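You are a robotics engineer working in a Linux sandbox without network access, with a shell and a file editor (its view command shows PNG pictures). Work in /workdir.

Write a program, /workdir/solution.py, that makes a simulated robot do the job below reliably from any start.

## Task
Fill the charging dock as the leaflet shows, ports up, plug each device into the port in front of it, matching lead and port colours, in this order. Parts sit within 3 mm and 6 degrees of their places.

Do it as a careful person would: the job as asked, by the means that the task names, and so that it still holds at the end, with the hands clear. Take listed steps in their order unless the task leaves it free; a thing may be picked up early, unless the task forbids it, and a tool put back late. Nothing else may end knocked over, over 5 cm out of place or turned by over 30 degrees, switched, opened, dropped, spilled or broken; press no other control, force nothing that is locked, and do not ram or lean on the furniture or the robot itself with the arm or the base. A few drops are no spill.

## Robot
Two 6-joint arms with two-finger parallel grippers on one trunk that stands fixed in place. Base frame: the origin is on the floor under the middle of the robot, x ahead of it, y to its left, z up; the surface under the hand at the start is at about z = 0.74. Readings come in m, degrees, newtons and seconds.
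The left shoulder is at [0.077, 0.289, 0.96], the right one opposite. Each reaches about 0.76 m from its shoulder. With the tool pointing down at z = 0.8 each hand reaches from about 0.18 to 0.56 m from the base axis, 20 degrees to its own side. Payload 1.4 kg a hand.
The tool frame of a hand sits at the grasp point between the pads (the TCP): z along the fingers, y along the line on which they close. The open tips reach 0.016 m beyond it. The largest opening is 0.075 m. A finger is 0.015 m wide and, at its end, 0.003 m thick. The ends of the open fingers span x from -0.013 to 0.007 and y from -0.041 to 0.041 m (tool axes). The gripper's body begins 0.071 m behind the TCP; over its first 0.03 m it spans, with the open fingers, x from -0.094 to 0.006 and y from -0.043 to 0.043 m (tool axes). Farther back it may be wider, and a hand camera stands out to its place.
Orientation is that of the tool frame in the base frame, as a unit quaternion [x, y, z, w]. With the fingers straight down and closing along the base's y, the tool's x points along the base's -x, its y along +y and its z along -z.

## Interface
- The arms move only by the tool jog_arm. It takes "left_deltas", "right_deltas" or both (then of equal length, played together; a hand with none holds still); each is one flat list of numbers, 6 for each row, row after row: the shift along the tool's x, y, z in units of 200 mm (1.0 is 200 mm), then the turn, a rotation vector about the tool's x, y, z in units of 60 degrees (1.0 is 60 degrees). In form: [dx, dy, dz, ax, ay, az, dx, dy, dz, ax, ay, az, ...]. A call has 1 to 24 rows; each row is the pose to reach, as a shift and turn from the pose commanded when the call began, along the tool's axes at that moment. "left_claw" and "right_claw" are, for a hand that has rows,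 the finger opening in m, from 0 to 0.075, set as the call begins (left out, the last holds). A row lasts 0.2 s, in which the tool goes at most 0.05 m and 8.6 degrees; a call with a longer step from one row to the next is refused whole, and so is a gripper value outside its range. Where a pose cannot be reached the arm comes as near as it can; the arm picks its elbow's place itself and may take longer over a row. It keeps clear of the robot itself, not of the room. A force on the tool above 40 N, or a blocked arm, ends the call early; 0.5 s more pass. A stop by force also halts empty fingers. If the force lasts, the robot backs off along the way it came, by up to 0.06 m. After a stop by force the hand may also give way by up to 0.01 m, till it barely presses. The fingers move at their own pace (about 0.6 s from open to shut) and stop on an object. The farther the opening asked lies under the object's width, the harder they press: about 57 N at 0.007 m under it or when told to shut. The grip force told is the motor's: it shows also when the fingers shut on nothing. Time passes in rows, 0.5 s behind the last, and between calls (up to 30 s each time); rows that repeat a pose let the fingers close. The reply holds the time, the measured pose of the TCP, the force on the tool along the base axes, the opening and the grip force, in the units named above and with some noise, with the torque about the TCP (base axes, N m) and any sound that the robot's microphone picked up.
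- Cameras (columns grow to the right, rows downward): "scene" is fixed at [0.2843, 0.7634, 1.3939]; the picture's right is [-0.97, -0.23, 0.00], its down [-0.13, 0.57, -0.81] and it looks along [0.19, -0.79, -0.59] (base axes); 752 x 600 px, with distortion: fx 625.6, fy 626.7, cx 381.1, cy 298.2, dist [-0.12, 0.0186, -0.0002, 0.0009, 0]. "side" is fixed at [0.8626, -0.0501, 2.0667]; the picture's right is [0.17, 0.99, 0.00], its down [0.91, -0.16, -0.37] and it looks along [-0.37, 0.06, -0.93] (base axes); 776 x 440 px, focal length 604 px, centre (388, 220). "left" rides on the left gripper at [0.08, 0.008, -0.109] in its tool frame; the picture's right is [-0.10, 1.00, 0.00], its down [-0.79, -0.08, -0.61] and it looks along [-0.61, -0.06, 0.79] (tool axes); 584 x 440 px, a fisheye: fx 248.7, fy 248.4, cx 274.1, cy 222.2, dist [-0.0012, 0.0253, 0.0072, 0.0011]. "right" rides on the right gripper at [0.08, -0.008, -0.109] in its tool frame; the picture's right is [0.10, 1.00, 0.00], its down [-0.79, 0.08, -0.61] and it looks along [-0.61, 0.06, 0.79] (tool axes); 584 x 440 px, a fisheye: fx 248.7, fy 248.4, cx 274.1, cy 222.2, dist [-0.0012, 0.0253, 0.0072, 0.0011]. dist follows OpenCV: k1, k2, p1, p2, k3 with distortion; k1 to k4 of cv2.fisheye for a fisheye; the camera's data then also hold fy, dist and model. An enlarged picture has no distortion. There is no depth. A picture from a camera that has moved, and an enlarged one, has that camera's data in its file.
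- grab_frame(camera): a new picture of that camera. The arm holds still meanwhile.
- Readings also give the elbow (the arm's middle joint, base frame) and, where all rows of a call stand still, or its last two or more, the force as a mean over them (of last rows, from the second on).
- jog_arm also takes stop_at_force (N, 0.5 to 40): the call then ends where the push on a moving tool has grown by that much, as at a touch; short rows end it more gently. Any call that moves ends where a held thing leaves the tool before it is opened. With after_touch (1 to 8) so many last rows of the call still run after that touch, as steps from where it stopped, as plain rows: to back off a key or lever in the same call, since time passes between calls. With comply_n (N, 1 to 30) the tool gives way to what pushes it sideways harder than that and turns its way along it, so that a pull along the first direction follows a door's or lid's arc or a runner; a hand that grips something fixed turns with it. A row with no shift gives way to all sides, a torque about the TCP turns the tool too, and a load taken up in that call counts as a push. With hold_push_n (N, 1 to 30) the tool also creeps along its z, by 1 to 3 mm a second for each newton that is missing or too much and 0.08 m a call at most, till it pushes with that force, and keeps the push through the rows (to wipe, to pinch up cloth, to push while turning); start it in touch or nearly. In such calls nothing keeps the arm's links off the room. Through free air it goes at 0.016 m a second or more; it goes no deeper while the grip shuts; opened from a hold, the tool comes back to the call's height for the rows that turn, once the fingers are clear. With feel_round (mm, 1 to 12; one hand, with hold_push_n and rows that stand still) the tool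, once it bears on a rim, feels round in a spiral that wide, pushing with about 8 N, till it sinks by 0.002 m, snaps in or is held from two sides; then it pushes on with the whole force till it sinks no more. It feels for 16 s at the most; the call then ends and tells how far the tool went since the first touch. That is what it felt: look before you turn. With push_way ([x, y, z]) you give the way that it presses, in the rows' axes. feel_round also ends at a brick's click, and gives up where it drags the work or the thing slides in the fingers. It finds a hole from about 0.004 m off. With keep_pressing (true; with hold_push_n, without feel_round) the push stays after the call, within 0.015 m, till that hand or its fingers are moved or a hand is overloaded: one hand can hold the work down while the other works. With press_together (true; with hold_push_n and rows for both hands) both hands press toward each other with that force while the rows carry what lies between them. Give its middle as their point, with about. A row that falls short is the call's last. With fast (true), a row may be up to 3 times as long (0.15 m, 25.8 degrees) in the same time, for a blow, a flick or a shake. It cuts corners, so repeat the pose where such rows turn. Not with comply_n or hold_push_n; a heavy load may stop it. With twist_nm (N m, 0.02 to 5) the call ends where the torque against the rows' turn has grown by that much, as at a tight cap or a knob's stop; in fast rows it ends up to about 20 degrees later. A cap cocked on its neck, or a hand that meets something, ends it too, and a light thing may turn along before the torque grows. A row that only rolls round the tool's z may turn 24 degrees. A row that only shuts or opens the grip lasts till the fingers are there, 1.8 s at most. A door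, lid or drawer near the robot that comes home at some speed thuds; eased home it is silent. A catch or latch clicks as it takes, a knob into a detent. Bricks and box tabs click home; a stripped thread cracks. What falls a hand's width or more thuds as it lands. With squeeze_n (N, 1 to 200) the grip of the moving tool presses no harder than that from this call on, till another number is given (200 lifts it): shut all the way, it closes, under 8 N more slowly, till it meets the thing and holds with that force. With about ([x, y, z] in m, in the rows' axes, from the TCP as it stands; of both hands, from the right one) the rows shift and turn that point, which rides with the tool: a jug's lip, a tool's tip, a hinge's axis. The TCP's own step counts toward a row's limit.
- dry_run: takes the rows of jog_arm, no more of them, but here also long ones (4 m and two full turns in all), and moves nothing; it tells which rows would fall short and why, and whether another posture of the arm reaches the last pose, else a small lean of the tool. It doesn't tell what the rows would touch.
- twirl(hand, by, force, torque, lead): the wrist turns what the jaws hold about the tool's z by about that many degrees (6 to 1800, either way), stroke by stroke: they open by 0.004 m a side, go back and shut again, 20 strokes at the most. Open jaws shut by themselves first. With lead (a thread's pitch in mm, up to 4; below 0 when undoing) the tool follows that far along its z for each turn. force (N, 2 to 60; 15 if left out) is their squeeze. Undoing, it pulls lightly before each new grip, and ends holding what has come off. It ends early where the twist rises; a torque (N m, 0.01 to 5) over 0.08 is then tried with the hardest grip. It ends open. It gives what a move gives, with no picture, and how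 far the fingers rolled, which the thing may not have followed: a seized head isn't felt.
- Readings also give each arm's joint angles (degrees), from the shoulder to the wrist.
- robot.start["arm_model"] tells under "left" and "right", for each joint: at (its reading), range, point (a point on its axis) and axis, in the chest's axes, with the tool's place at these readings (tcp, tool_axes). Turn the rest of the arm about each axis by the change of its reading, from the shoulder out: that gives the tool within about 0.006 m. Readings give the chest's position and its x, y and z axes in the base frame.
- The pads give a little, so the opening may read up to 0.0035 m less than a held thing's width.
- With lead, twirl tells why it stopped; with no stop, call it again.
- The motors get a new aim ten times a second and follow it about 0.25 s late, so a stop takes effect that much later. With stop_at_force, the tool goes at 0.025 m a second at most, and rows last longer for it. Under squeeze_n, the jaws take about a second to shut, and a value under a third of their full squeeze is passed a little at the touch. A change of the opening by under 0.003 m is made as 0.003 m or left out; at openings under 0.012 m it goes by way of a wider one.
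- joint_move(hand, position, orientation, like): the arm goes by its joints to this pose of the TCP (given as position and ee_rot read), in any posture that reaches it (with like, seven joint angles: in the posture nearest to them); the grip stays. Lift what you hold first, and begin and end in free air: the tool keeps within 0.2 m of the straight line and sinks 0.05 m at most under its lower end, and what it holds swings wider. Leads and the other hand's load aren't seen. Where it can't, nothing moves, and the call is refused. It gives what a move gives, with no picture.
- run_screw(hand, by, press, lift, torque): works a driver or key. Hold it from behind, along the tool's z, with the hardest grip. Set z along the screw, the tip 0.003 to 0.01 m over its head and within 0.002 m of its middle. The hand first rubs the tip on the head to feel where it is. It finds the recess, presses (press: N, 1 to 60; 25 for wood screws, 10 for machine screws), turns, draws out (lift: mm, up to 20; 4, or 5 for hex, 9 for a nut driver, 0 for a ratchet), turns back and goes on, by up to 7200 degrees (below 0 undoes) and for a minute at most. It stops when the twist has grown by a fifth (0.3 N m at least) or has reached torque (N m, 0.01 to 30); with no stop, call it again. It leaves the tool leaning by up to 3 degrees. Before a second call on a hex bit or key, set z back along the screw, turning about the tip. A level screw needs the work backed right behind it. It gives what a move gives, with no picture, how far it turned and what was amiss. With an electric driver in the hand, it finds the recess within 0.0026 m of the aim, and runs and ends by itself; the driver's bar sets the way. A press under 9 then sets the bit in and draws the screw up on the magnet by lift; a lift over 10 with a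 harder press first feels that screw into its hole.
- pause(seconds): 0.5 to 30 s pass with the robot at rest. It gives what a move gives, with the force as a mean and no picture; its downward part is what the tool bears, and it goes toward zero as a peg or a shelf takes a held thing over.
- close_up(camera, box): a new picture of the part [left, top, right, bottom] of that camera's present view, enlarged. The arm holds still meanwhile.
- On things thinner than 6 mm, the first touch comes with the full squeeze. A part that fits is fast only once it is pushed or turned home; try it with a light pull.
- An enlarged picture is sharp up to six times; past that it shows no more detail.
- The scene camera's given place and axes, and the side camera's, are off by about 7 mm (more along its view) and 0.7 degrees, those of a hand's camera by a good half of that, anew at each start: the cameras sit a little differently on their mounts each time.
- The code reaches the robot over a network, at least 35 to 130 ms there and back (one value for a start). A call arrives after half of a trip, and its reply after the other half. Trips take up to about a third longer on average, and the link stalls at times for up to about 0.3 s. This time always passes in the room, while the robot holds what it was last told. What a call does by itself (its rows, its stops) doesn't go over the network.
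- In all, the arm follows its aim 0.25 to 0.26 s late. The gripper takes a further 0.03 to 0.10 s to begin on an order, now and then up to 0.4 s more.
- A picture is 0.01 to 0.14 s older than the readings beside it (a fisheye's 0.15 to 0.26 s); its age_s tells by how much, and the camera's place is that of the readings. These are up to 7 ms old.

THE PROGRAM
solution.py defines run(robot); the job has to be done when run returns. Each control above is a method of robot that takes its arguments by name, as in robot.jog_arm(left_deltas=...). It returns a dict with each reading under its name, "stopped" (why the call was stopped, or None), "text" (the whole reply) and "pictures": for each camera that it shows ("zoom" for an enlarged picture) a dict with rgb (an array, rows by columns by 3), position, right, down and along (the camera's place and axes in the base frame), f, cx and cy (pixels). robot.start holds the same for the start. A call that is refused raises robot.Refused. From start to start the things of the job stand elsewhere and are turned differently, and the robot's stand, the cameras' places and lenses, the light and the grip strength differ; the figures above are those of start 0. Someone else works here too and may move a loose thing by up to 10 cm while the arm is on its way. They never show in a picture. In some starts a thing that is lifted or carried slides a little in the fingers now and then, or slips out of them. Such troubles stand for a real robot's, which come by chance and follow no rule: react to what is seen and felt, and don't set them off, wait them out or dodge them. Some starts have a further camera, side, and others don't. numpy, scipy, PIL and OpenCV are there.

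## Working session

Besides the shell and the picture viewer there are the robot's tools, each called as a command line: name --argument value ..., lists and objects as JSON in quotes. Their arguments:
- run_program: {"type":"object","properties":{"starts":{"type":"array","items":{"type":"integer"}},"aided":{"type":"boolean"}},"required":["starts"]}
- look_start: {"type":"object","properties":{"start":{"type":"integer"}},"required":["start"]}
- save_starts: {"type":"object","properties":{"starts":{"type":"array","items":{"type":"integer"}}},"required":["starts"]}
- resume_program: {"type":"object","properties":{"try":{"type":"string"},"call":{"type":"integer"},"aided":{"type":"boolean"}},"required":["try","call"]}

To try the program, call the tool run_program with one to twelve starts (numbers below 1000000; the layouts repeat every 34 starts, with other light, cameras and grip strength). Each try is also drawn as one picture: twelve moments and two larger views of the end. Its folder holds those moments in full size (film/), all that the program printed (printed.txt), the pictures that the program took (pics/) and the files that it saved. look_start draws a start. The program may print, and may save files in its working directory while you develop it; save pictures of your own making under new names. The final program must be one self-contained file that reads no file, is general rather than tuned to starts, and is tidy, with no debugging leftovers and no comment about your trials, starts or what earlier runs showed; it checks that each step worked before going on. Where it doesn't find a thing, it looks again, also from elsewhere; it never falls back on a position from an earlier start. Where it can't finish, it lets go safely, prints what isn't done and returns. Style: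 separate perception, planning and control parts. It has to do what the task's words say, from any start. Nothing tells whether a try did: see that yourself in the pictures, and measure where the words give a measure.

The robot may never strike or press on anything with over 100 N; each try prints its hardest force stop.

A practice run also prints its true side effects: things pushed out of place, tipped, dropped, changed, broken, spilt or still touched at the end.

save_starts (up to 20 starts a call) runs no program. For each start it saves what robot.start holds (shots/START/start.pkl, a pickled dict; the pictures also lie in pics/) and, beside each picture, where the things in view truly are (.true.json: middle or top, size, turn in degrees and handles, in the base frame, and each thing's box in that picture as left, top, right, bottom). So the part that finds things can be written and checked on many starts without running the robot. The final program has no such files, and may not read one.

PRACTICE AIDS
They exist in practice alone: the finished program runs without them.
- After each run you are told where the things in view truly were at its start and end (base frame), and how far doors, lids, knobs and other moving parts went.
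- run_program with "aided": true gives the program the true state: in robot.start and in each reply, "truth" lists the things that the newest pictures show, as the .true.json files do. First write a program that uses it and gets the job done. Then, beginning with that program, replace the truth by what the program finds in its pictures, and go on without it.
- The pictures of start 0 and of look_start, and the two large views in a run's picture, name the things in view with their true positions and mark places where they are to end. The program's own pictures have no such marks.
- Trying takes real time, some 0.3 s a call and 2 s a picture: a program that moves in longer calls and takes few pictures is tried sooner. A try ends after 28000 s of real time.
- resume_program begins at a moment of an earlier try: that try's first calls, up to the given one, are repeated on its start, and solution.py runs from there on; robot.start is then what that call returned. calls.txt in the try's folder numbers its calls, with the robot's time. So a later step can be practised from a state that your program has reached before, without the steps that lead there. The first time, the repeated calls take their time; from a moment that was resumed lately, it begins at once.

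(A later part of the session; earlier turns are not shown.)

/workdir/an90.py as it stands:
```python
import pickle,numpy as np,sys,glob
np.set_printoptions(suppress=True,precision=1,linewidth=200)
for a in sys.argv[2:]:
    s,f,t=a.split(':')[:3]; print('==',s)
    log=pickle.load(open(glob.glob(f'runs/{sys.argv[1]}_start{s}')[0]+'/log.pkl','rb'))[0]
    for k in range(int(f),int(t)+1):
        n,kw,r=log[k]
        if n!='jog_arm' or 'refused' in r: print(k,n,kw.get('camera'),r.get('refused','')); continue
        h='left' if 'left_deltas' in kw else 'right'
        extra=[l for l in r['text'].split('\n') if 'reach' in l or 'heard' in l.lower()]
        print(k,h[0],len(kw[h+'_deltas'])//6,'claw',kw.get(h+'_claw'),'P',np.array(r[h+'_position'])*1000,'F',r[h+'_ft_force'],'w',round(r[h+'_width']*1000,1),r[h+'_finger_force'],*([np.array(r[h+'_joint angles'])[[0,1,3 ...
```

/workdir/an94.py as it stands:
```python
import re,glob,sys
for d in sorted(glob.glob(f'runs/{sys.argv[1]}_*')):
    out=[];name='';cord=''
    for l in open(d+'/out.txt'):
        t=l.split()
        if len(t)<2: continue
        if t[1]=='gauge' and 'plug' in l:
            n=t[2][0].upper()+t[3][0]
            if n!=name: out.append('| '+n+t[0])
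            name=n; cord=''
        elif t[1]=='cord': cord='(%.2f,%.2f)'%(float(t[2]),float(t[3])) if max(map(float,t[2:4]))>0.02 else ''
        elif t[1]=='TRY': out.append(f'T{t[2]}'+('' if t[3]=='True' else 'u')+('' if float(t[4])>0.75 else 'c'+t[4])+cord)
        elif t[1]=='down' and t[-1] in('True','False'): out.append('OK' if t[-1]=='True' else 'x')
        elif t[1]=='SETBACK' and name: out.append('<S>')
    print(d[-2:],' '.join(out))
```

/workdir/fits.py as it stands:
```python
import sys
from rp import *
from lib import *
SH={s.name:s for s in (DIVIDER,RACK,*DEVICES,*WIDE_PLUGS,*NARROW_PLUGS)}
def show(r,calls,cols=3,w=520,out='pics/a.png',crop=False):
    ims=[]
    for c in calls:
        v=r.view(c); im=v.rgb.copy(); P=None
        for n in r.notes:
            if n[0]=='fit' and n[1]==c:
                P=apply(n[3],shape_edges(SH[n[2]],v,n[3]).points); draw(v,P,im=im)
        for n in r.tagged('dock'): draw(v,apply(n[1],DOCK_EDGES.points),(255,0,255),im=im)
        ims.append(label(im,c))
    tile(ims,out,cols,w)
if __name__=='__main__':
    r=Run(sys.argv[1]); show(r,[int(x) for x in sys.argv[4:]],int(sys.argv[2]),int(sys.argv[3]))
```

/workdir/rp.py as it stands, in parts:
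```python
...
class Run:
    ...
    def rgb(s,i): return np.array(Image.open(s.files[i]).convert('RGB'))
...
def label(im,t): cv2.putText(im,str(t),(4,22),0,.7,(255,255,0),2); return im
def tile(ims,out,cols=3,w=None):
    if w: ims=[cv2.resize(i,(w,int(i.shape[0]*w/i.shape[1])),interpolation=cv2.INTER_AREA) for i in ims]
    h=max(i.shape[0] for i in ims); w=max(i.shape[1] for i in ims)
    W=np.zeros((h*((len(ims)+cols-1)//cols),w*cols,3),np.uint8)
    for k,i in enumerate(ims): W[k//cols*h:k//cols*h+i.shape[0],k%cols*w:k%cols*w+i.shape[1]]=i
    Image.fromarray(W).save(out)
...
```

run_program --starts '[94,95,96,97,98,99,100,101,102,103,104,105]'

```text
start 94: the program ran to its end; ended at 3560 s after 1757 calls; force stops 0; side effects: cd red lead is still touched; cd yellow lead is still touched; picture: runs/049_start94/film.png
truly, at the start (base frame, m): dock divider middle [0.407, 0.253, 0.775], turned -74.0 degrees; dock divider middle [0.417, 0.218, 0.775], turned -74.0 degrees; dock divider middle [0.427, 0.183, 0.775], turned -74.0 degrees; dock divider middle [0.437, 0.149, 0.775], turned -74.0 degrees; dock divider middle [0.447, 0.114, 0.775], turned -74.0 degrees; small phone middle [0.457, 0.08, 0.807], turned -74.0 degrees; big battery pack middle [0.267, -0.113, 0.792], turned 31.0 degrees; slim battery pack middle [0.586, 0.238, 0.786], turned -93.0 degrees; pocket speaker middle [0.62, 0.312, 0.78], turned -100.0 degrees; short red lead middle [0.378, -0.388, 0.742]; wide red plug middle [0.35, -0.29, 0.744], turned 5.0 degrees; narrow red plug middle [0.388, -0.288, 0.744], turned 5.0 degrees; short white lead middle [0.7, -0.455, 0.742]; wide white plug middle [0.638, -0.374, 0.744], turned 27.0 degrees; narrow white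 plug middle [0.673, -0.359, 0.744], turned 26.0 degrees; short blue lead middle [0.554, -0.344, 0.742]
truly, at the end (base frame, m): dock divider middle [0.502, -0.093, 0.79], turned -90.0 degrees; dock divider middle [0.502, -0.151, 0.79], turned -90.0 degrees; dock divider middle [0.502, -0.207, 0.79], turned -90.0 degrees; dock divider middle [0.502, -0.261, 0.79], turned -90.0 degrees; dock divider middle [0.502, -0.037, 0.79], turned -90.0 degrees; small phone middle [0.501, -0.07, 0.816], turned -90.0 degrees; big battery pack middle [0.502, -0.122, 0.806], turned -90.0 degrees; slim battery pack middle [0.502, -0.178, 0.8], turned 89.0 degrees; pocket speaker middle [0.502, -0.235, 0.794], turned 90.0 degrees; short red lead middle [0.401, -0.137, 0.775]; wide red plug middle [0.432, -0.066, 0.785], turned 88.0 degrees; narrow red plug middle [0.384, -0.176, 0.746], turned -135.0 degrees; short white lead middle [0.445, -0.146, 0.867]; wide white plug middle [0.432, -0.122, 0.785], turned 91.0 degrees; narrow white plug middle [0.502, -0.122, 0.868], turned 93.0 degrees; short blue lead middle [0.486, -0.163, 0.871]
bot.jog_arm(**{f"{self.name}_deltas": deltas}, **options)
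  File "solution.py", line 3379, in call
    if _tm.time()-_T0>_LIMIT: raise KeyboardInterrupt
                              ^^^^^^^^^^^^^^^^^^^^^^^
KeyboardInterrupt
[1757] real 6601 cpu 801

start 95: the program ran to its end; ended at 4223 s after 1852 calls; force stops 1, the hardest at 43 N; side effects: cd red lead a is still touched; cd red lead is still touched; cd white lead is still touched; picture: runs/049_start95/film.png
truly, at the start (base frame, m): dock divider middle [0.538, 0.248, 0.775], turned -85.0 degrees; dock divider middle [0.541, 0.212, 0.775], turned -85.0 degrees; dock divider middle [0.544, 0.176, 0.775], turned -85.0 degrees; dock divider middle [0.548, 0.14, 0.775], turned -85.0 degrees; dock divider middle [0.551, 0.104, 0.775], turned -85.0 degrees; small phone middle [0.554, 0.068, 0.807], turned -85.0 degrees; big battery pack middle [0.327, -0.098, 0.792], turned -164.0 degrees; slim battery pack middle [0.419, 0.06, 0.786], turned -137.0 degrees; pocket speaker middle [0.521, 0.372, 0.78], turned -106.0 degrees; short red lead middle [0.251, -0.323, 0.742]; wide red plug middle [0.276, -0.225, 0.744], turned -26.0 degrees; narrow red plug middle [0.31, -0.243, 0.744], turned -26.0 degrees; short white lead middle [0.733, -0.366, 0.742]; wide white plug middle [0.705, -0.27, 0.744], turned 2.0 degrees; narrow white plug middle [0.743, -0.264, 0.744], turned 2.0 degrees; short blue lead middle [0.596, -0.332, 0.742]
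truly, at the end (base frame, m): dock divider middle [0.502, -0.213, 0.79], turned -90.0 degrees; dock divider middle [0.502, -0.156, 0.79], turned -90.0 degrees; dock divider middle [0.502, -0.1, 0.79], turned -90.0 degrees; dock divider middle [0.502, -0.044, 0.79], turned -90.0 degrees; dock divider middle [0.502, 0.011, 0.79], turned -90.0 degrees; small phone middle [0.503, -0.016, 0.816], turned -90.0 degrees; big battery pack middle [0.501, -0.072, 0.806], turned 90.0 degrees; slim battery pack middle [0.501, -0.128, 0.8], turned -89.0 degrees; pocket speaker middle [0.503, -0.185, 0.794], turned 90.0 degrees; short red lead middle [0.498, 0.017, 0.85]; wide red plug middle [0.433, -0.016, 0.792], turned -90.0 degrees; narrow red plug middle [0.503, -0.016, 0.888], turned 92.0 degrees; short white lead middle [0.464, -0.022, 0.837]; wide white plug middle [0.388, -0.067, 0.766], turned -92.0 degrees; narrow white plug middle [0.501, -0.071, 0.868], turned -89.0 degrees; short blue lead middle [0.473, -0.101, 0.858]
ot.jog_arm(**{f"{self.name}_deltas": deltas}, **options)
  File "solution.py", line 3379, in call
    if _tm.time()-_T0>_LIMIT: raise KeyboardInterrupt
                              ^^^^^^^^^^^^^^^^^^^^^^^
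KeyboardInterrupt
[1852] real 6601 cpu 1070

start 96: the program ran to its end; ended at 3295 s after 1885 calls; force stops 0; side effects: none; picture: runs/049_start96/film.png
truly, at the start (base frame, m): dock divider middle [0.431, 0.242, 0.775], turned -85.0 degrees; dock divider middle [0.435, 0.206, 0.775], turned -85.0 degrees; dock divider middle [0.438, 0.17, 0.775], turned -85.0 degrees; dock divider middle [0.441, 0.134, 0.775], turned -85.0 degrees; dock divider middle [0.445, 0.098, 0.775], turned -85.0 degrees; small phone middle [0.448, 0.063, 0.807], turned -85.0 degrees; big battery pack middle [0.635, -0.023, 0.792], turned -164.0 degrees; slim battery pack middle [0.565, 0.109, 0.786], turned 21.0 degrees; pocket speaker middle [0.561, 0.257, 0.78], turned -28.0 degrees; short red lead middle [0.411, -0.364, 0.742]; wide red plug middle [0.425, -0.264, 0.744], turned -19.0 degrees; narrow red plug middle [0.461, -0.277, 0.744], turned -19.0 degrees; short white lead middle [0.765, -0.38, 0.742]; wide white plug middle [0.724, -0.287, 0.744], turned 13.0 degrees; narrow white plug middle [0.761, -0.28, 0.744], turned 13.0 degrees; short blue lead middle [0.576, -0.403, 0.742]
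truly, at the end (base frame, m): dock divider middle [0.552, -0.044, 0.79], turned -90.0 degrees; dock divider middle [0.552, -0.1, 0.79], turned -90.0 degrees; dock divider middle [0.552, -0.156, 0.79], turned -90.0 degrees; dock divider middle [0.552, -0.213, 0.79], turned -90.0 degrees; dock divider middle [0.552, 0.012, 0.79], turned -90.0 degrees; small phone middle [0.551, -0.016, 0.816], turned -90.0 degrees; big battery pack middle [0.552, -0.073, 0.806], turned -90.0 degrees; slim battery pack middle [0.551, -0.127, 0.8], turned 90.0 degrees; pocket speaker middle [0.551, -0.185, 0.794], turned 90.0 degrees; short red lead middle [0.567, -0.004, 0.862]; wide red plug middle [0.482, -0.016, 0.785], turned 90.0 degrees; narrow red plug middle [0.552, -0.016, 0.888], turned 91.0 degrees; short white lead middle [0.551, -0.101, 0.854]; wide white plug middle [0.482, -0.072, 0.785], turned 88.0 degrees; narrow white plug middle [0.552, -0.073, 0.868], turned -87.0 degrees; short blue lead middle [0.524, -0.082, 0.859]
0.53  0.51  0.41  0.2  -0.01 -0.13 -0.28]
[1884]   lean 1884 0.0 [-0.34 -0.19 -0.17 -0.06  0.23  0.48  0.15 -0.06 -0.21 -0.33 -0.52]
[1884] LEAN [0.   0.46 0.  ] True
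[1885] The dock is filled and every device is plugged in.
[1885] real 4927 cpu 586

start 97: the program ran to its end; ended at 2084 s after 1018 calls; force stops 0; side effects: none; picture: runs/049_start97/film.png
truly, at the start (base frame, m): dock divider middle [0.45, 0.291, 0.775], turned -93.0 degrees; dock divider middle [0.448, 0.255, 0.775], turned -93.0 degrees; dock divider middle [0.447, 0.219, 0.775], turned -93.0 degrees; dock divider middle [0.445, 0.183, 0.775], turned -93.0 degrees; dock divider middle [0.443, 0.148, 0.775], turned -93.0 degrees; small phone middle [0.441, 0.112, 0.807], turned -93.0 degrees; big battery pack middle [0.309, -0.041, 0.792], turned 179.0 degrees; slim battery pack middle [0.562, -0.104, 0.786], turned 157.0 degrees; pocket speaker middle [0.528, 0.189, 0.78], turned 21.0 degrees; short red lead middle [0.398, -0.386, 0.742]; wide red plug middle [0.352, -0.296, 0.744], turned 16.0 degrees; narrow red plug middle [0.389, -0.286, 0.744], turned 16.0 degrees; short white lead middle [0.669, -0.324, 0.742]; wide white plug middle [0.622, -0.234, 0.744], turned 17.0 degrees; narrow white plug middle [0.658, -0.224, 0.744], turned 17.0 degrees; short blue lead middle [0.552, -0.352, 0.746]
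truly, at the end (base frame, m): dock divider middle [0.502, -0.044, 0.79], turned -90.0 degrees; dock divider middle [0.502, -0.101, 0.79], turned -90.0 degrees; dock divider middle [0.502, -0.155, 0.79], turned -90.0 degrees; dock divider middle [0.502, -0.213, 0.79], turned -90.0 degrees; dock divider middle [0.502, 0.012, 0.79], turned -90.0 degrees; small phone middle [0.502, -0.016, 0.816], turned -90.0 degrees; big battery pack middle [0.502, -0.072, 0.806], turned 90.0 degrees; slim battery pack middle [0.502, -0.129, 0.8], turned 90.0 degrees; pocket speaker middle [0.502, -0.184, 0.794], turned -90.0 degrees; short red lead middle [0.49, 0.019, 0.867]; wide red plug middle [0.432, -0.016, 0.785], turned 89.0 degrees; narrow red plug middle [0.502, -0.016, 0.888], turned 90.0 degrees; short white lead middle [0.461, -0.095, 0.833]; wide white plug middle [0.432, -0.072, 0.785], turned -88.0 degrees; narrow white plug middle [0.502, -0.072, 0.868], turned 91.0 degrees; short blue lead middle [0.447, -0.099, 0.839]
 0.05  0.34  0.49  0.26 -0.06 -0.13 -0.21 -0.33]
[1017]   lean 1017 -2.0 [0.15 0.18 0.19 0.19 0.12 0.12 0.16 0.14 0.13 0.17 0.19]
[1017] LEAN [-0.01  0.93 -0.  ] True
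[1018] The dock is filled and every device is plugged in.
[1018] real 3305 cpu 383

start 98: the program ran to its end; ended at 2128 s after 1049 calls; force stops 0; side effects: none; picture: runs/049_start98/film.png
truly, at the start (base frame, m): dock divider middle [0.459, 0.394, 0.775], turned -88.0 degrees; dock divider middle [0.46, 0.358, 0.775], turned -88.0 degrees; dock divider middle [0.461, 0.322, 0.775], turned -88.0 degrees; dock divider middle [0.463, 0.286, 0.775], turned -88.0 degrees; dock divider middle [0.464, 0.25, 0.775], turned -88.0 degrees; small phone middle [0.465, 0.214, 0.807], turned -88.0 degrees; big battery pack middle [0.36, 0.116, 0.792], turned 42.0 degrees; slim battery pack middle [0.56, 0.412, 0.786], turned 171.0 degrees; pocket speaker middle [0.611, 0.358, 0.78], turned -28.0 degrees; short red lead middle [0.364, -0.235, 0.742]; wide red plug middle [0.3, -0.156, 0.744], turned 28.0 degrees; narrow red plug middle [0.334, -0.139, 0.744], turned 28.0 degrees; short white lead middle [0.622, -0.28, 0.742]; wide white plug middle [0.657, -0.184, 0.744], turned -30.0 degrees; narrow white plug middle [0.689, -0.205, 0.744], turned -31.0 degrees; short blue lead middle [0.436, -0.302, 0.742]
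truly, at the end (base frame, m): dock divider middle [0.502, -0.111, 0.79], turned -90.0 degrees; dock divider middle [0.502, -0.056, 0.79], turned -90.0 degrees; dock divider middle [0.502, 0.0, 0.79], turned -90.0 degrees; dock divider middle [0.502, 0.055, 0.79], turned -90.0 degrees; dock divider middle [0.502, 0.112, 0.79], turned -90.0 degrees; small phone middle [0.502, 0.084, 0.816], turned -90.0 degrees; big battery pack middle [0.502, 0.028, 0.806], turned 90.0 degrees; slim battery pack middle [0.501, -0.028, 0.8], turned 90.0 degrees; pocket speaker middle [0.502, -0.084, 0.794], turned -90.0 degrees; short red lead middle [0.487, 0.12, 0.862]; wide red plug middle [0.432, 0.084, 0.785], turned 90.0 degrees; narrow red plug middle [0.502, 0.084, 0.888], turned 92.0 degrees; short white lead middle [0.486, 0.054, 0.883]; wide white plug middle [0.432, 0.028, 0.785], turned 90.0 degrees; narrow white plug middle [0.503, 0.028, 0.868], turned 90.0 degrees; short blue lead middle [0.511, -0.026, 0.848]
2  0.25  0.04 -0.04 -0.18 -0.24 -0.38]
[1048]   lean 1048 1.0 [-0.07  0.12  0.28  0.45  0.52  0.51  0.53  0.45  0.44  0.43  0.35]
[1048] LEAN [-0.    0.93 -0.  ] True
[1049] The dock is filled and every device is plugged in.
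[1049] real 3259 cpu 386

start 99: the program ran to its end; ended at 3010 s after 1597 calls; force stops 0; side effects: none; picture: runs/049_start99/film.png
truly, at the start (base frame, m): dock divider middle [0.432, 0.251, 0.775], turned -84.0 degrees; dock divider middle [0.435, 0.216, 0.775], turned -84.0 degrees; dock divider middle [0.439, 0.18, 0.775], turned -84.0 degrees; dock divider middle [0.442, 0.144, 0.775], turned -84.0 degrees; dock divider middle [0.446, 0.108, 0.775], turned -84.0 degrees; small phone middle [0.449, 0.072, 0.807], turned -84.0 degrees; big battery pack middle [0.249, -0.036, 0.792], turned 8.0 degrees; slim battery pack middle [0.349, -0.175, 0.786], turned 93.0 degrees; pocket speaker middle [0.553, 0.143, 0.78], turned -173.0 degrees; short red lead middle [0.309, -0.398, 0.742]; wide red plug middle [0.331, -0.299, 0.744], turned -23.0 degrees; narrow red plug middle [0.365, -0.316, 0.744], turned -24.0 degrees; short white lead middle [0.693, -0.384, 0.742]; wide white plug middle [0.727, -0.288, 0.744], turned -30.0 degrees; narrow white plug middle [0.759, -0.309, 0.744], turned -30.0 degrees; short blue lead middle [0.509, -0.485, 0.742]
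truly, at the end (base frame, m): dock divider middle [0.502, -0.038, 0.79], turned -90.0 degrees; dock divider middle [0.502, -0.15, 0.79], turned -90.0 degrees; dock divider middle [0.502, -0.207, 0.79], turned -90.0 degrees; dock divider middle [0.502, -0.262, 0.79], turned -90.0 degrees; dock divider middle [0.502, -0.093, 0.79], turned -90.0 degrees; small phone middle [0.502, -0.067, 0.816], turned -90.0 degrees; big battery pack middle [0.501, -0.122, 0.806], turned -90.0 degrees; slim battery pack middle [0.502, -0.178, 0.8], turned 90.0 degrees; pocket speaker middle [0.502, -0.233, 0.794], turned 90.0 degrees; short red lead middle [0.513, -0.052, 0.866]; wide red plug middle [0.432, -0.066, 0.785], turned 90.0 degrees; narrow red plug middle [0.502, -0.067, 0.888], turned 90.0 degrees; short white lead middle [0.488, -0.138, 0.847]; wide white plug middle [0.432, -0.122, 0.785], turned -91.0 degrees; narrow white plug middle [0.502, -0.122, 0.868], turned 90.0 degrees; short blue lead middle [0.46, -0.149, 0.839]
1  0.61  0.62  0.23 -0.02 -0.13 -0.26]
[1596]   lean 1596 0.0 [-0.47 -0.31 -0.23 -0.11  0.07  0.57  0.51 -0.1  -0.13 -0.23 -0.35]
[1596] LEAN [ 0.01 -0.93  0.  ] True
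[1597] The dock is filled and every device is plugged in.
[1597] real 4255 cpu 572

start 100: the program ran to its end; ended at 2833 s after 1431 calls; force stops 0; side effects: none; picture: runs/049_start100/film.png
truly, at the start (base frame, m): dock divider middle [0.529, 0.271, 0.775], turned -90.0 degrees; dock divider middle [0.529, 0.235, 0.775], turned -90.0 degrees; dock divider middle [0.529, 0.199, 0.775], turned -90.0 degrees; dock divider middle [0.528, 0.163, 0.775], turned -90.0 degrees; dock divider middle [0.528, 0.127, 0.775], turned -90.0 degrees; small phone middle [0.528, 0.091, 0.807], turned -90.0 degrees; big battery pack middle [0.588, 0.021, 0.792], turned 84.0 degrees; slim battery pack middle [0.592, -0.082, 0.786], turned 135.0 degrees; pocket speaker middle [0.373, 0.043, 0.78], turned -57.0 degrees; short red lead middle [0.411, -0.319, 0.742]; wide red plug middle [0.353, -0.236, 0.744], turned 24.0 degrees; narrow red plug middle [0.388, -0.221, 0.744], turned 24.0 degrees; short white lead middle [0.705, -0.364, 0.742]; wide white plug middle [0.704, -0.262, 0.744], turned -10.0 degrees; narrow white plug middle [0.741, -0.27, 0.744], turned -10.0 degrees; short blue lead middle [0.552, -0.352, 0.742]
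truly, at the end (base frame, m): dock divider middle [0.502, -0.212, 0.79], turned -89.0 degrees; dock divider middle [0.502, -0.156, 0.79], turned -90.0 degrees; dock divider middle [0.502, -0.044, 0.79], turned -90.0 degrees; dock divider middle [0.502, -0.101, 0.79], turned -90.0 degrees; dock divider middle [0.502, 0.011, 0.79], turned -90.0 degrees; small phone middle [0.501, -0.016, 0.816], turned -90.0 degrees; big battery pack middle [0.502, -0.073, 0.806], turned 90.0 degrees; slim battery pack middle [0.502, -0.129, 0.8], turned 90.0 degrees; pocket speaker middle [0.502, -0.184, 0.794], turned -89.0 degrees; short red lead middle [0.49, 0.02, 0.867]; wide red plug middle [0.432, -0.016, 0.785], turned 89.0 degrees; narrow red plug middle [0.501, -0.016, 0.888], turned 90.0 degrees; short white lead middle [0.446, -0.105, 0.866]; wide white plug middle [0.432, -0.072, 0.785], turned -89.0 degrees; narrow white plug middle [0.502, -0.073, 0.868], turned -91.0 degrees; short blue lead middle [0.444, -0.097, 0.846]
-0.13 -0.03  0.14  0.63  0.57  0.15 -0.06 -0.19 -0.28]
[1430]   lean 1430 -4.0 [0.29 0.3  0.26 0.22 0.2  0.24 0.21 0.17 0.14 0.14 0.1 ]
[1430] LEAN [ 0.  0. -0.] True
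[1431] The dock is filled and every device is plugged in.
[1431] real 4994 cpu 683

start 101: the program ran to its end; ended at 4042 s after 2003 calls; force stops 1, the hardest at 57 N; side effects: cd yellow lead is still touched; picture: runs/049_start101/film.png
truly, at the start (base frame, m): dock divider middle [0.492, 0.371, 0.775], turned -88.0 degrees; dock divider middle [0.493, 0.335, 0.775], turned -88.0 degrees; dock divider middle [0.495, 0.299, 0.775], turned -88.0 degrees; dock divider middle [0.496, 0.263, 0.775], turned -88.0 degrees; dock divider middle [0.498, 0.227, 0.775], turned -88.0 degrees; small phone middle [0.499, 0.191, 0.807], turned -88.0 degrees; big battery pack middle [0.582, 0.129, 0.792], turned -109.0 degrees; slim battery pack middle [0.331, 0.306, 0.786], turned 102.0 degrees; pocket speaker middle [0.587, 0.343, 0.78], turned -116.0 degrees; short red lead middle [0.272, -0.172, 0.742]; wide red plug middle [0.306, -0.076, 0.744], turned -30.0 degrees; narrow red plug middle [0.338, -0.096, 0.744], turned -30.0 degrees; short white lead middle [0.609, -0.222, 0.742]; wide white plug middle [0.539, -0.148, 0.744], turned 32.0 degrees; narrow white plug middle [0.572, -0.128, 0.744], turned 32.0 degrees; short blue lead middle [0.467, -0.357, 0.742]
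truly, at the end (base frame, m): dock divider middle [0.502, -0.113, 0.79], turned -90.0 degrees; dock divider middle [0.502, 0.057, 0.79], turned -90.0 degrees; dock divider middle [0.502, 0.001, 0.79], turned -90.0 degrees; dock divider middle [0.502, -0.057, 0.79], turned -90.0 degrees; dock divider middle [0.502, 0.112, 0.79], turned -91.0 degrees; small phone middle [0.502, 0.084, 0.816], turned -90.0 degrees; big battery pack middle [0.502, 0.028, 0.806], turned -90.0 degrees; slim battery pack middle [0.503, -0.028, 0.8], turned 90.0 degrees; pocket speaker middle [0.503, -0.084, 0.794], turned -90.0 degrees; short red lead middle [0.497, 0.116, 0.859]; wide red plug middle [0.432, 0.084, 0.785], turned 90.0 degrees; narrow red plug middle [0.502, 0.084, 0.888], turned 89.0 degrees; short white lead middle [0.502, 0.047, 0.864]; wide white plug middle [0.432, 0.028, 0.785], turned 89.0 degrees; narrow white plug middle [0.502, 0.028, 0.868], turned 90.0 degrees; short blue lead middle [0.459, -0.103, 0.821]
bot.jog_arm(**{f"{self.name}_deltas": deltas}, **options)
  File "solution.py", line 3379, in call
    if _tm.time()-_T0>_LIMIT: raise KeyboardInterrupt
                              ^^^^^^^^^^^^^^^^^^^^^^^
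KeyboardInterrupt
[2003] real 6601 cpu 771

start 102: the program ran to its end; ended at 2155 s after 1054 calls; force stops 0; side effects: none; picture: runs/049_start102/film.png
truly, at the start (base frame, m): dock divider middle [0.389, 0.297, 0.775], turned -97.0 degrees; dock divider middle [0.384, 0.261, 0.775], turned -97.0 degrees; dock divider middle [0.38, 0.225, 0.775], turned -97.0 degrees; dock divider middle [0.376, 0.19, 0.775], turned -97.0 degrees; dock divider middle [0.372, 0.154, 0.775], turned -97.0 degrees; small phone middle [0.368, 0.118, 0.807], turned -97.0 degrees; big battery pack middle [0.487, 0.314, 0.792], turned 104.0 degrees; slim battery pack middle [0.602, 0.2, 0.786], turned -121.0 degrees; pocket speaker middle [0.57, 0.378, 0.78], turned 93.0 degrees; short red lead middle [0.239, -0.275, 0.742]; wide red plug middle [0.268, -0.177, 0.744], turned -24.0 degrees; narrow red plug middle [0.282, -0.19, 0.744], turned -16.0 degrees; short white lead middle [0.605, -0.23, 0.742]; wide white plug middle [0.583, -0.131, 0.744], turned 2.0 degrees; narrow white plug middle [0.621, -0.131, 0.744], turned 2.0 degrees; short blue lead middle [0.341, -0.258, 0.742]
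truly, at the end (base frame, m): dock divider middle [0.502, -0.05, 0.79], turned -90.0 degrees; dock divider middle [0.502, 0.006, 0.79], turned -91.0 degrees; dock divider middle [0.502, -0.105, 0.79], turned -90.0 degrees; dock divider middle [0.502, -0.161, 0.79], turned -90.0 degrees; dock divider middle [0.502, 0.062, 0.79], turned -90.0 degrees; small phone middle [0.501, 0.035, 0.816], turned -90.0 degrees; big battery pack middle [0.503, -0.022, 0.806], turned 90.0 degrees; slim battery pack middle [0.502, -0.079, 0.8], turned -90.0 degrees; pocket speaker middle [0.501, -0.135, 0.794], turned -90.0 degrees; short red lead middle [0.458, 0.006, 0.863]; wide red plug middle [0.432, 0.034, 0.785], turned -89.0 degrees; narrow red plug middle [0.501, 0.035, 0.888], turned -90.0 degrees; short white lead middle [0.443, 0.013, 0.865]; wide white plug middle [0.432, -0.022, 0.785], turned -91.0 degrees; narrow white plug middle [0.503, -0.022, 0.868], turned 91.0 degrees; short blue lead middle [0.48, -0.089, 0.844]
0.07  0.52  0.61  0.27 -0.09 -0.15 -0.3  -0.37]
[1052]   lean 1052 -1.75 [0.23 0.3  0.33 0.4  0.38 0.38 0.37 0.28 0.3  0.36 0.33]
[1052] LEAN [ 0.    0.46 -0.  ] True
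[1054] The dock is filled and every device is plugged in.
[1054] real 3701 cpu 377

start 103: the program ran to its end; ended at 2021 s after 1026 calls; force stops 0; side effects: none; picture: runs/049_start103/film.png
truly, at the start (base frame, m): dock divider middle [0.443, 0.4, 0.775], turned -94.0 degrees; dock divider middle [0.44, 0.364, 0.775], turned -94.0 degrees; dock divider middle [0.438, 0.328, 0.775], turned -94.0 degrees; dock divider middle [0.436, 0.292, 0.775], turned -94.0 degrees; dock divider middle [0.433, 0.256, 0.775], turned -94.0 degrees; small phone middle [0.431, 0.22, 0.807], turned -94.0 degrees; big battery pack middle [0.583, 0.325, 0.792], turned 57.0 degrees; slim battery pack middle [0.564, -0.087, 0.786], turned 11.0 degrees; pocket speaker middle [0.407, 0.153, 0.78], turned -155.0 degrees; short red lead middle [0.326, -0.214, 0.742]; wide red plug middle [0.353, -0.116, 0.744], turned -26.0 degrees; narrow red plug middle [0.386, -0.134, 0.744], turned -26.0 degrees; short white lead middle [0.621, -0.258, 0.742]; wide white plug middle [0.66, -0.164, 0.744], turned -33.0 degrees; narrow white plug middle [0.691, -0.186, 0.744], turned -34.0 degrees; short blue lead middle [0.542, -0.243, 0.746]
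truly, at the end (base frame, m): dock divider middle [0.502, -0.112, 0.79], turned -90.0 degrees; dock divider middle [0.502, -0.056, 0.79], turned -90.0 degrees; dock divider middle [0.502, 0.0, 0.79], turned -90.0 degrees; dock divider middle [0.502, 0.056, 0.79], turned -90.0 degrees; dock divider middle [0.502, 0.113, 0.79], turned -90.0 degrees; small phone middle [0.502, 0.085, 0.816], turned -90.0 degrees; big battery pack middle [0.502, 0.028, 0.806], turned 90.0 degrees; slim battery pack middle [0.501, -0.029, 0.8], turned 90.0 degrees; pocket speaker middle [0.501, -0.083, 0.794], turned 90.0 degrees; short red lead middle [0.499, 0.114, 0.863]; wide red plug middle [0.432, 0.084, 0.785], turned 89.0 degrees; narrow red plug middle [0.502, 0.085, 0.888], turned 92.0 degrees; short white lead middle [0.466, 0.066, 0.867]; wide white plug middle [0.432, 0.028, 0.785], turned 91.0 degrees; narrow white plug middle [0.502, 0.028, 0.868], turned 93.0 degrees; short blue lead middle [0.465, 0.006, 0.85]
 0.07  0.62  0.57  0.05 -0.07 -0.22 -0.33 -0.45]
[1024]   lean 1024 -1.5 [0.24 0.34 0.35 0.44 0.45 0.45 0.43 0.34 0.35 0.33 0.28]
[1024] LEAN [ 0.02  1.86 -0.  ] True
[1026] The dock is filled and every device is plugged in.
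[1026] real 3344 cpu 364

start 104: the program ran to its end; ended at 3989 s after 1823 calls; force stops 1, the hardest at 40 N; side effects: none; picture: runs/049_start104/film.png
truly, at the start (base frame, m): dock divider middle [0.486, 0.382, 0.775], turned -80.0 degrees; dock divider middle [0.492, 0.347, 0.775], turned -80.0 degrees; dock divider middle [0.498, 0.311, 0.775], turned -80.0 degrees; dock divider middle [0.505, 0.276, 0.775], turned -80.0 degrees; dock divider middle [0.511, 0.24, 0.775], turned -80.0 degrees; small phone middle [0.517, 0.205, 0.807], turned -80.0 degrees; big battery pack middle [0.331, 0.143, 0.792], turned -44.0 degrees; slim battery pack middle [0.357, 0.226, 0.786], turned 11.0 degrees; pocket speaker middle [0.619, 0.077, 0.78], turned -170.0 degrees; short red lead middle [0.286, -0.195, 0.742]; wide red plug middle [0.319, -0.099, 0.744], turned -30.0 degrees; narrow red plug middle [0.352, -0.119, 0.744], turned -30.0 degrees; short white lead middle [0.636, -0.246, 0.743]; wide white plug middle [0.643, -0.144, 0.744], turned -11.0 degrees; narrow white plug middle [0.669, -0.155, 0.744], turned -9.0 degrees; short blue lead middle [0.453, -0.293, 0.742]
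truly, at the end (base frame, m): dock divider middle [0.502, 0.001, 0.79], turned -90.0 degrees; dock divider middle [0.502, -0.056, 0.79], turned -90.0 degrees; dock divider middle [0.502, -0.112, 0.79], turned -90.0 degrees; dock divider middle [0.502, 0.057, 0.79], turned -90.0 degrees; dock divider middle [0.502, 0.113, 0.79], turned -90.0 degrees; small phone middle [0.502, 0.084, 0.816], turned -90.0 degrees; big battery pack middle [0.503, 0.028, 0.806], turned -90.0 degrees; slim battery pack middle [0.502, -0.027, 0.8], turned 90.0 degrees; pocket speaker middle [0.503, -0.083, 0.794], turned -90.0 degrees; short red lead middle [0.46, 0.064, 0.827]; wide red plug middle [0.432, 0.084, 0.785], turned -88.0 degrees; narrow red plug middle [0.502, 0.084, 0.888], turned -90.0 degrees; short white lead middle [0.455, -0.006, 0.848]; wide white plug middle [0.432, 0.028, 0.785], turned 91.0 degrees; narrow white plug middle [0.502, 0.027, 0.869], turned 90.0 degrees; short blue lead middle [0.444, -0.011, 0.836]
  0.27  0.25  0.23  0.04  0.19  0.18  0.09]
[1822]   lean 1822 0.25 [-0.58 -0.37 -0.24 -0.16 -0.04  0.55  0.46 -0.16 -0.17 -0.09 -0.26]
[1822] LEAN [ 0. -0.  0.] True
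[1823] The dock is filled and every device is plugged in.
[1823] real 5969 cpu 839

start 105: the program ran to its end; ended at 2317 s after 1097 calls; force stops 0; side effects: none; picture: runs/049_start105/film.png
truly, at the start (base frame, m): dock divider middle [0.42, 0.309, 0.775], turned -117.0 degrees; dock divider middle [0.403, 0.277, 0.775], turned -117.0 degrees; dock divider middle [0.386, 0.245, 0.775], turned -117.0 degrees; dock divider middle [0.37, 0.213, 0.775], turned -117.0 degrees; dock divider middle [0.353, 0.181, 0.775], turned -117.0 degrees; small phone middle [0.337, 0.149, 0.807], turned -117.0 degrees; big battery pack middle [0.37, -0.038, 0.792], turned -174.0 degrees; slim battery pack middle [0.572, -0.081, 0.786], turned -11.0 degrees; pocket speaker middle [0.502, 0.188, 0.78], turned -85.0 degrees; short red lead middle [0.236, -0.288, 0.742]; wide red plug middle [0.273, -0.194, 0.744], turned -33.0 degrees; narrow red plug middle [0.304, -0.215, 0.744], turned -33.0 degrees; short white lead middle [0.584, -0.283, 0.742]; wide white plug middle [0.555, -0.187, 0.744], turned -25.0 degrees; narrow white plug middle [0.589, -0.204, 0.744], turned -25.0 degrees; short blue lead middle [0.443, -0.35, 0.742]
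truly, at the end (base frame, m): dock divider middle [0.502, -0.162, 0.79], turned -89.0 degrees; dock divider middle [0.502, -0.106, 0.79], turned -90.0 degrees; dock divider middle [0.502, -0.05, 0.79], turned -90.0 degrees; dock divider middle [0.502, 0.006, 0.79], turned -90.0 degrees; dock divider middle [0.502, 0.062, 0.79], turned -90.0 degrees; small phone middle [0.501, 0.033, 0.816], turned -90.0 degrees; big battery pack middle [0.501, -0.022, 0.806], turned 90.0 degrees; slim battery pack middle [0.502, -0.078, 0.8], turned -90.0 degrees; pocket speaker middle [0.502, -0.134, 0.794], turned 91.0 degrees; short red lead middle [0.479, 0.003, 0.865]; wide red plug middle [0.432, 0.034, 0.785], turned 91.0 degrees; narrow red plug middle [0.502, 0.033, 0.888], turned 91.0 degrees; short white lead middle [0.498, -0.055, 0.853]; wide white plug middle [0.432, -0.022, 0.785], turned -89.0 degrees; narrow white plug middle [0.501, -0.022, 0.868], turned -90.0 degrees; short blue lead middle [0.48, -0.035, 0.863]
  0.52  0.5   0.05 -0.1  -0.23 -0.31]
[1096]   lean 1096 -0.5 [-0.41 -0.33 -0.21 -0.12  0.17  0.39  0.37 -0.02 -0.04 -0.16 -0.24]
[1096] LEAN [ 0.   -1.39  0.  ] True
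[1097] The dock is filled and every device is plugged in.
[1097] real 3812 cpu 458
```

```bash
cd /workdir; python3 an94.py 049; for s in 94 95 96 99 100 101 104; do echo == $s; grep -E "SETBACK|GONE|ASIDE|DRAW|Error" runs/049_start$s/out.txt | cut -c1-150; done
```

```text
00 | Wr[628] T0 OK | Nr[687] T0 OK | Ww[823] T0 OK | Nw[883] T0 OK | Wb[962] T0 OK | Nb[1024] T0 x T1 OK <S> | Wy[1268] T0 x T1 OK | Ny[1370] T0c0.63 T1c0.5 T2 OK
01 | Wr[530] T0 OK | Nr[585] T0 OK | Ww[667] T0 OK | Nw[727] T0 OK | Wb[817] T0 OK <S> <S> <S> <S> <S> | Nb[1255] T0 OK <S> <S> <S> <S> <S>
02 | Wr[446] T0 OK | Nr[501] T0 x T1c0.63 T2 OK | Ww[652] T0 OK | Nw[699] T0 x T1 OK | Wb[817] T0c0.0(0.11,0.00) T1(0.04,0.00) OK | Nb[880] T0 OK | Wy[964] T0 OK | Ny[1025] T0 OK
03 | Wr[420] T0 OK | Nr[475] T0 OK <S> | Ww[604] T0 OK <S> | Nw[694] T0 OK | Wb[781] T0 OK | Nb[827] T0uc0.67 T1 OK | Wy[932] T0 OK | Ny[988] T0 OK
04 | Wr[565] T0(0.00,0.02) OK | Nr[623] T0 OK <S> | Ww[896] T0 OK | Nw[947] T0 OK | Wb[1033] T0c0.0(0.42,0.17) T1 OK | Nb[1118] T0 OK <S> | Wy[1325] <S> T0 OK <S> T0c0.0(0.21,0.17) T1 OK | Ny[1785] T0 OK
05 | Wr[467] T0 OK | Nr[520] T0 OK | Ww[694] T0 x T1 OK | Nw[779] T0 OK | Wb[862] T0 OK | Nb[919] T0 OK | Wy[1000] T0 OK | Ny[1058] T0 OK
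94 | Wr[505] T0 OK | Nr[564] T0 x T1 OK | Ww[742] T0 OK | Nw[816] T0 OK <S> | Wb[959] T0 OK | Nb[1017] T0 OK <S> <S> <S> <S> <S> <S> <S> <S> <S> <S>
95 | Wr[621] T0 OK | Nr[677] T0 OK | Ww[776] T0 OK | Nw[832] T0 OK | Wb[969] T0c0.0(0.11,0.00) T1 x T2 OK | Nb[1086] T0 OK <S> | Wy[1276] T0c0.0(0.39,0.14) T1c0.0(0.22,0.03) T2 OK <S> | Ny[1413] T0 OK | Wy[1547] T0 OK <S> <S> <S> | Wr[1842] T0
96 | Wr[1158] T0 OK | Nr[1218] T0 OK | Ww[1337] T0 OK | Nw[1399] T0 OK | Wb[1483] T0 OK <S> | Nb[1587] T0 x T1 OK | Wy[1697] T0 x T1 x T2 x T3 OK | Ny[1859] T0 OK
97 | Wr[467] T0 OK | Nr[527] T0 OK | Ww[620] T0 OK | Nw[679] T0 OK | Wb[761] T0c0.0(0.06,0.11) T1 OK | Nb[839] T0 OK | Wy[920] T0 OK | Ny[993] T0 OK
98 | Wr[453] T0 OK | Nr[512] T0 OK | Ww[646] T0 OK <S> | Nw[724] T0 OK | Wb[811] T0 OK | Nb[871] T0 OK | Wy[960] T0 OK | Ny[1021] T0 OK
99 | Wr[1002] T0 OK | Nr[1061] T0 OK | Ww[1147] T0 OK | Nw[1219] T0 OK | Wb[1310] T0 OK | Nb[1382] T0c0.66 T1 OK | Wy[1483] T0 OK | Ny[1555] T0c0.5 T1 OK
== 94
[872] SETBACK the fingers missed the blue lead
[1071] SETBACK the fingers missed the yellow lead
[1135] SETBACK the wide yellow plug is nowhere to be seen
[1210] SETBACK the wide yellow plug is nowhere to be seen
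[1293] SETBACK the wide yellow plug is nowhere to be seen
[1358] SETBACK the wide yellow plug is nowhere to be seen
[1438] SETBACK the wide yellow plug is nowhere to be seen
[1503] SETBACK the wide yellow plug is nowhere to be seen
[1579] SETBACK the wide yellow plug is nowhere to be seen
[1595] GONE narrow red plug
[1621] GONE narrow white plug
[1682] SETBACK the narrow red plug is not where it was
[1722] SETBACK the narrow red plug is not where it was
== 95
[1140] SETBACK the right arm was stopped: stopped in row 1 (right hand): the held thing left the tool; the commanded pose is now the measured one
[1380] SETBACK the right arm was stopped: stopped in row 6 (right hand): the arm was blocked; the commanded pose is now the measured one
[1452] GONE narrow red plug
[1475] GONE wide yellow plug
[1641] SETBACK the narrow red plug is not where it was
[1700] SETBACK the narrow red plug is not where it was
[1822] DRAW 6.7
[1835] SETBACK the right arm was stopped: stopped in row 7 (right hand): the force on the tool passed its limit at 43 N (the readings are from after t
== 96
[603] SETBACK the divider does not go in
[1523] SETBACK no place for the narrow blue plug
[1525] ASIDE narrow blue plug -0.9 [ 290.65 -212.    746.45] [1. 0. 0.]
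== 99
[243] SETBACK the left arm was stopped: out of reach
[426] SETBACK the divider is not in the hand as it should be
[513] SETBACK the divider is nowhere to be seen
== 100
[1207] SETBACK no way for the wide yellow plug
== 101
[854] SETBACK the right arm was stopped: stopped in row 1 (right hand): the force on the tool passed its limit at 57 N (the readings are from after th
[948] SETBACK the fingers missed the narrow blue plug
[1037] SETBACK the narrow blue plug is not where it was
[1104] SETBACK the narrow blue plug is not where it was
[1183] SETBACK the narrow blue plug is not where it was
[1418] SETBACK the wide yellow plug is not where it was
[1440] GONE wide blue plug
[1539] SETBACK the wide yellow plug is not where it was
[1699] SETBACK the wide yellow plug is not where it was
[1822] SETBACK the wide yellow plug is nowhere to be seen
[1912] SETBACK the wide yellow plug is not where it was
== 104
[350] SETBACK no free way for the arm
[351] SETBACK no free way for the arm
[352] ASIDE speaker 1.2 [ 394.09 -212.4   740.24] [-0.    0.01  1.  ]
[744] SETBACK the fingers missed the white lead
[1246] SETBACK the left hand missed the wide yellow plug
[1248] ASIDE wide yellow plug 1.1 [ 271.23 -193.34  748.4 ] [ 0.5  -0.87  0.  ]
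[1327] SETBACK the wide yellow plug is not in the hand as it should be
[1329] ASIDE wide yellow plug 2.1 [ 275.59 -195.1   744.76] [0.3  0.52 0.8 ]
[1576] SETBACK the narrow yellow plug is not where it was
[1688] DRAW 6.1
```

```bash
cd /workdir; sed -n '/^\[1030\]/,$p' runs/049_start94/out.txt | head -5 >/dev/null; awk -F'[][]' '$2>=1025 && $2<=1215' runs/049_start94/out.txt | grep -v "anchor" | cut -c1-170; python3 an90.py 049 94:1060:1075 | cut -c1-260
```

```text
[1025]   home [ 0.24 -0.68  2.64  0.08  0.06  0.04] [-6.3 -0.8 -0.3]
[1026]   home [-0.11  0.28  1.91  0.07  0.16  0.04] [-0.5 -0.5  0.6]
[1026]   TRY 0 True 0.99 False
[1027]   dip [ 1.86  0.26  7.27  0.23 -0.45  0.01] [-0.5 -0.3  2.8]
[1028]   press 5 0 [-0.09  0.3   3.26  0.08 -0.35  0.32] [-1.9  0.3  8.1] set()
[1029]   press 10 0 [-2.31 -0.45 -2.71 -0.34  0.67  0.84] [-3.6 -0.6 14.3] set()
[1030]   press 10 3.5 [-3.49 -1.36 -4.41 -0.28  0.82  0.73] [ 0.8  1.5 11.2] {'snap'}
[1033]   down [ 1.3  -0.95  0.31 -0.12  0.05  0.2 ] [-1.5  0.2  0.1] True
[1048]   spot yellow [ 556.25 -367.5   747.75]
[1052]   plug narrow yellow plug 1.61 [ 601.54 -360.64  746.47] [-0.27 -0.96  0.  ] 0.87
[1052]   plug wide yellow plug 1.56 [ 566.21 -347.38  744.5 ] [-0.29 -0.96  0.  ] -1.0
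[1058] TUG 55 [ 531.8  -529.66  755.73] [-15. -40.   0.] 0.18271618086350216
[1064]   touch 1 [0.1  0.2  1.91] [-0.4 -0.2  1.3] 1.8
[1065]   touch -2 [0.01 0.01 0.42] [-3.5  2.4  6.4] 1.8
[1066]   touch -5 [-0.08  0.02 -0.47] [-7.2  4.1 12.1] 1.8
[1067]   pinched 1.7 0.1
[1068]   pinched 2.0 0.0
[1069]   pinched 2.0 0.2
[1071] SETBACK the fingers missed the yellow lead
[1082]   spot yellow [ 203.75 -513.75  807.75]
[1086]   spot yellow [ 541.25 -247.5   774.  ]
[1090]   spot yellow [ 233.75 -555.    751.5 ]
[1115]   spot yellow [413.75 -67.5  796.5 ]
[1119]   spot yellow [ 556.25 -108.75  807.75]
[1123]   spot yellow [ 248.75 -461.25  807.75]
[1127]   spot yellow [ 567.5  -108.75  777.75]
[1131]   spot yellow [451.25 -78.75 807.75]
[1135] NOTUG 0
[1135] SETBACK the wide yellow plug is nowhere to be seen
[1137]   seated speaker 0.98 0.92 [ 0.23 -0.85 -0.17 -0.32 -0.5  -0.21]
[1148]   spot yellow [ 578.75 -131.25  747.75]
[1152]   spot yellow [ 218.75 -326.25  766.5 ]
[1156]   spot yellow [413.75 -52.5  796.5 ]
[1160]   spot yellow [ 522.5  -131.25  800.25]
[1165]   spot yellow [ 477.5  -108.75  774.  ]
[1194]   spot yellow [ 230.   -525.    807.75]
[1198]   spot yellow [443.75 -22.5  785.25]
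[1202]   spot yellow [ 515.   -135.    807.75]
[1206]   spot yellow [511.25 -67.5  807.75]
[1210] NOTUG 0
[1210] SETBACK the wide yellow plug is nowhere to be seen
== 94
1060 r 9 claw None P [ 526.1 -565.8  794.8] F [-3.1, 1.8, 1.1] w 12.9 0.0 
1061 r 4 claw None P [ 526.4 -564.8  778.2] F [-0.6, 0.6, 0.6] w 12.9 0.2 
1062 r 4 claw None P [ 524.6 -564.6  772.1] F [0.6, -0.1, 0.7] w 12.9 0.0 
1063 r 3 claw None P [ 524.8 -564.5  769.2] F [0.0, 0.3, 1.8] w 12.9 0.1 
1064 r 4 claw None P [ 524.9 -564.3  761.1] F [-0.4, -0.2, 1.3] w 12.9 0.1 
1065 r 2 claw None P [ 524.8 -564.5  759.6] F [-3.5, 2.4, 6.4] w 12.9 0.0 
1066 r 2 claw None P [ 524.7 -564.5  758.7] F [-7.2, 4.1, 12.1] w 12.9 0.0 
1067 r 4 claw 0.0017 P [ 526.9 -565.8  758.6] F [-3.7, 1.9, 11.1] w 1.7 0.1 
1068 r 6 claw None P [ 525.8 -564.9  763.8] F [2.3, -1.1, -2.0] w 2.0 0.0 
1069 r 6 claw None P [ 524.9 -563.4  778. ] F [1.9, -1.5, -2.3] w 2.0 0.2 
1070 r 4 claw 0.013000000000000001 P [ 524.7 -563.6  778. ] F [1.5, -1.1, -2.3] w 12.9 0.0 
1071 r 4 claw None P [ 525.4 -564.   811.3] F [0.2, -0.9, -2.2] w 12.9 0.0 
1072 r 18 claw None P [385.8 -68.7 949.7] F [-4.7, -1.5, -1.8] w 12.9 0.0 
1073 grab_frame right 
1074 r 6 claw None P [ 502.9 -158.8  975.4] F [-6.6, -1.5, -3.0] w 12.9 0.1 
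1075 grab_frame right 
```

View /workdir/runs/049_start94/film.png

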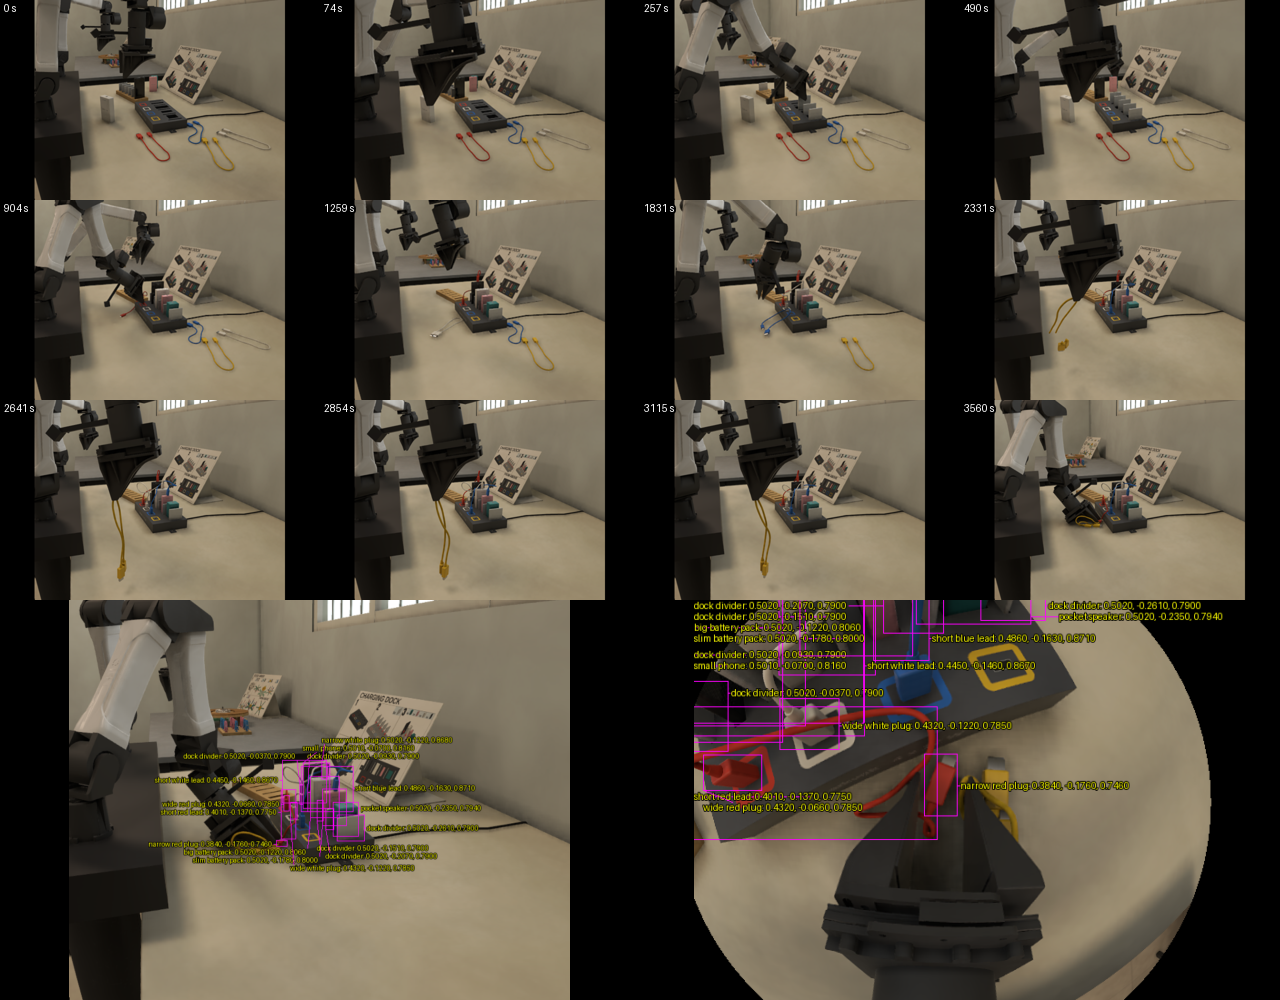

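```bash
cd /workdir; cat > /tmp/v.py <<'E'
import sys
sys.path.insert(0,'/workdir')
from fits import *
r=Run(sys.argv[1]); cols,w=int(sys.argv[2]),int(sys.argv[3])
tile([label(r.rgb(int(c)).copy(),c) for c in sys.argv[4:]],'pics/a.png',cols,w)
E
cp /tmp/v.py pv.py; python3 an90.py 049 94:1052:1060 94:1075:1112 | grep -v "^[0-9]* [rl] " | tr '\n' ';'; python3 pv.py 049_start94 3 600 1054 1056 1058 1073 1075 1077
```

```text
== 94;1052 close_up right ;1054 close_up right ;1056 close_up right ;1058 close_up right ;== 94;1075 grab_frame right ;1077 grab_frame right ;1079 grab_frame right ;1081 grab_frame scene ;1082 grab_frame side ;1084 close_up right ;1086 close_up right ;1088 close_up right ;1090 close_up right ;1092 close_up right ;1094 close_up right ;1097 grab_frame left ;1099 grab_frame left ;1101 grab_frame left ;1103 grab_frame left ;1106 grab_frame right ;1108 grab_frame right ;1110 grab_frame right ;1112 grab_frame right ;
```

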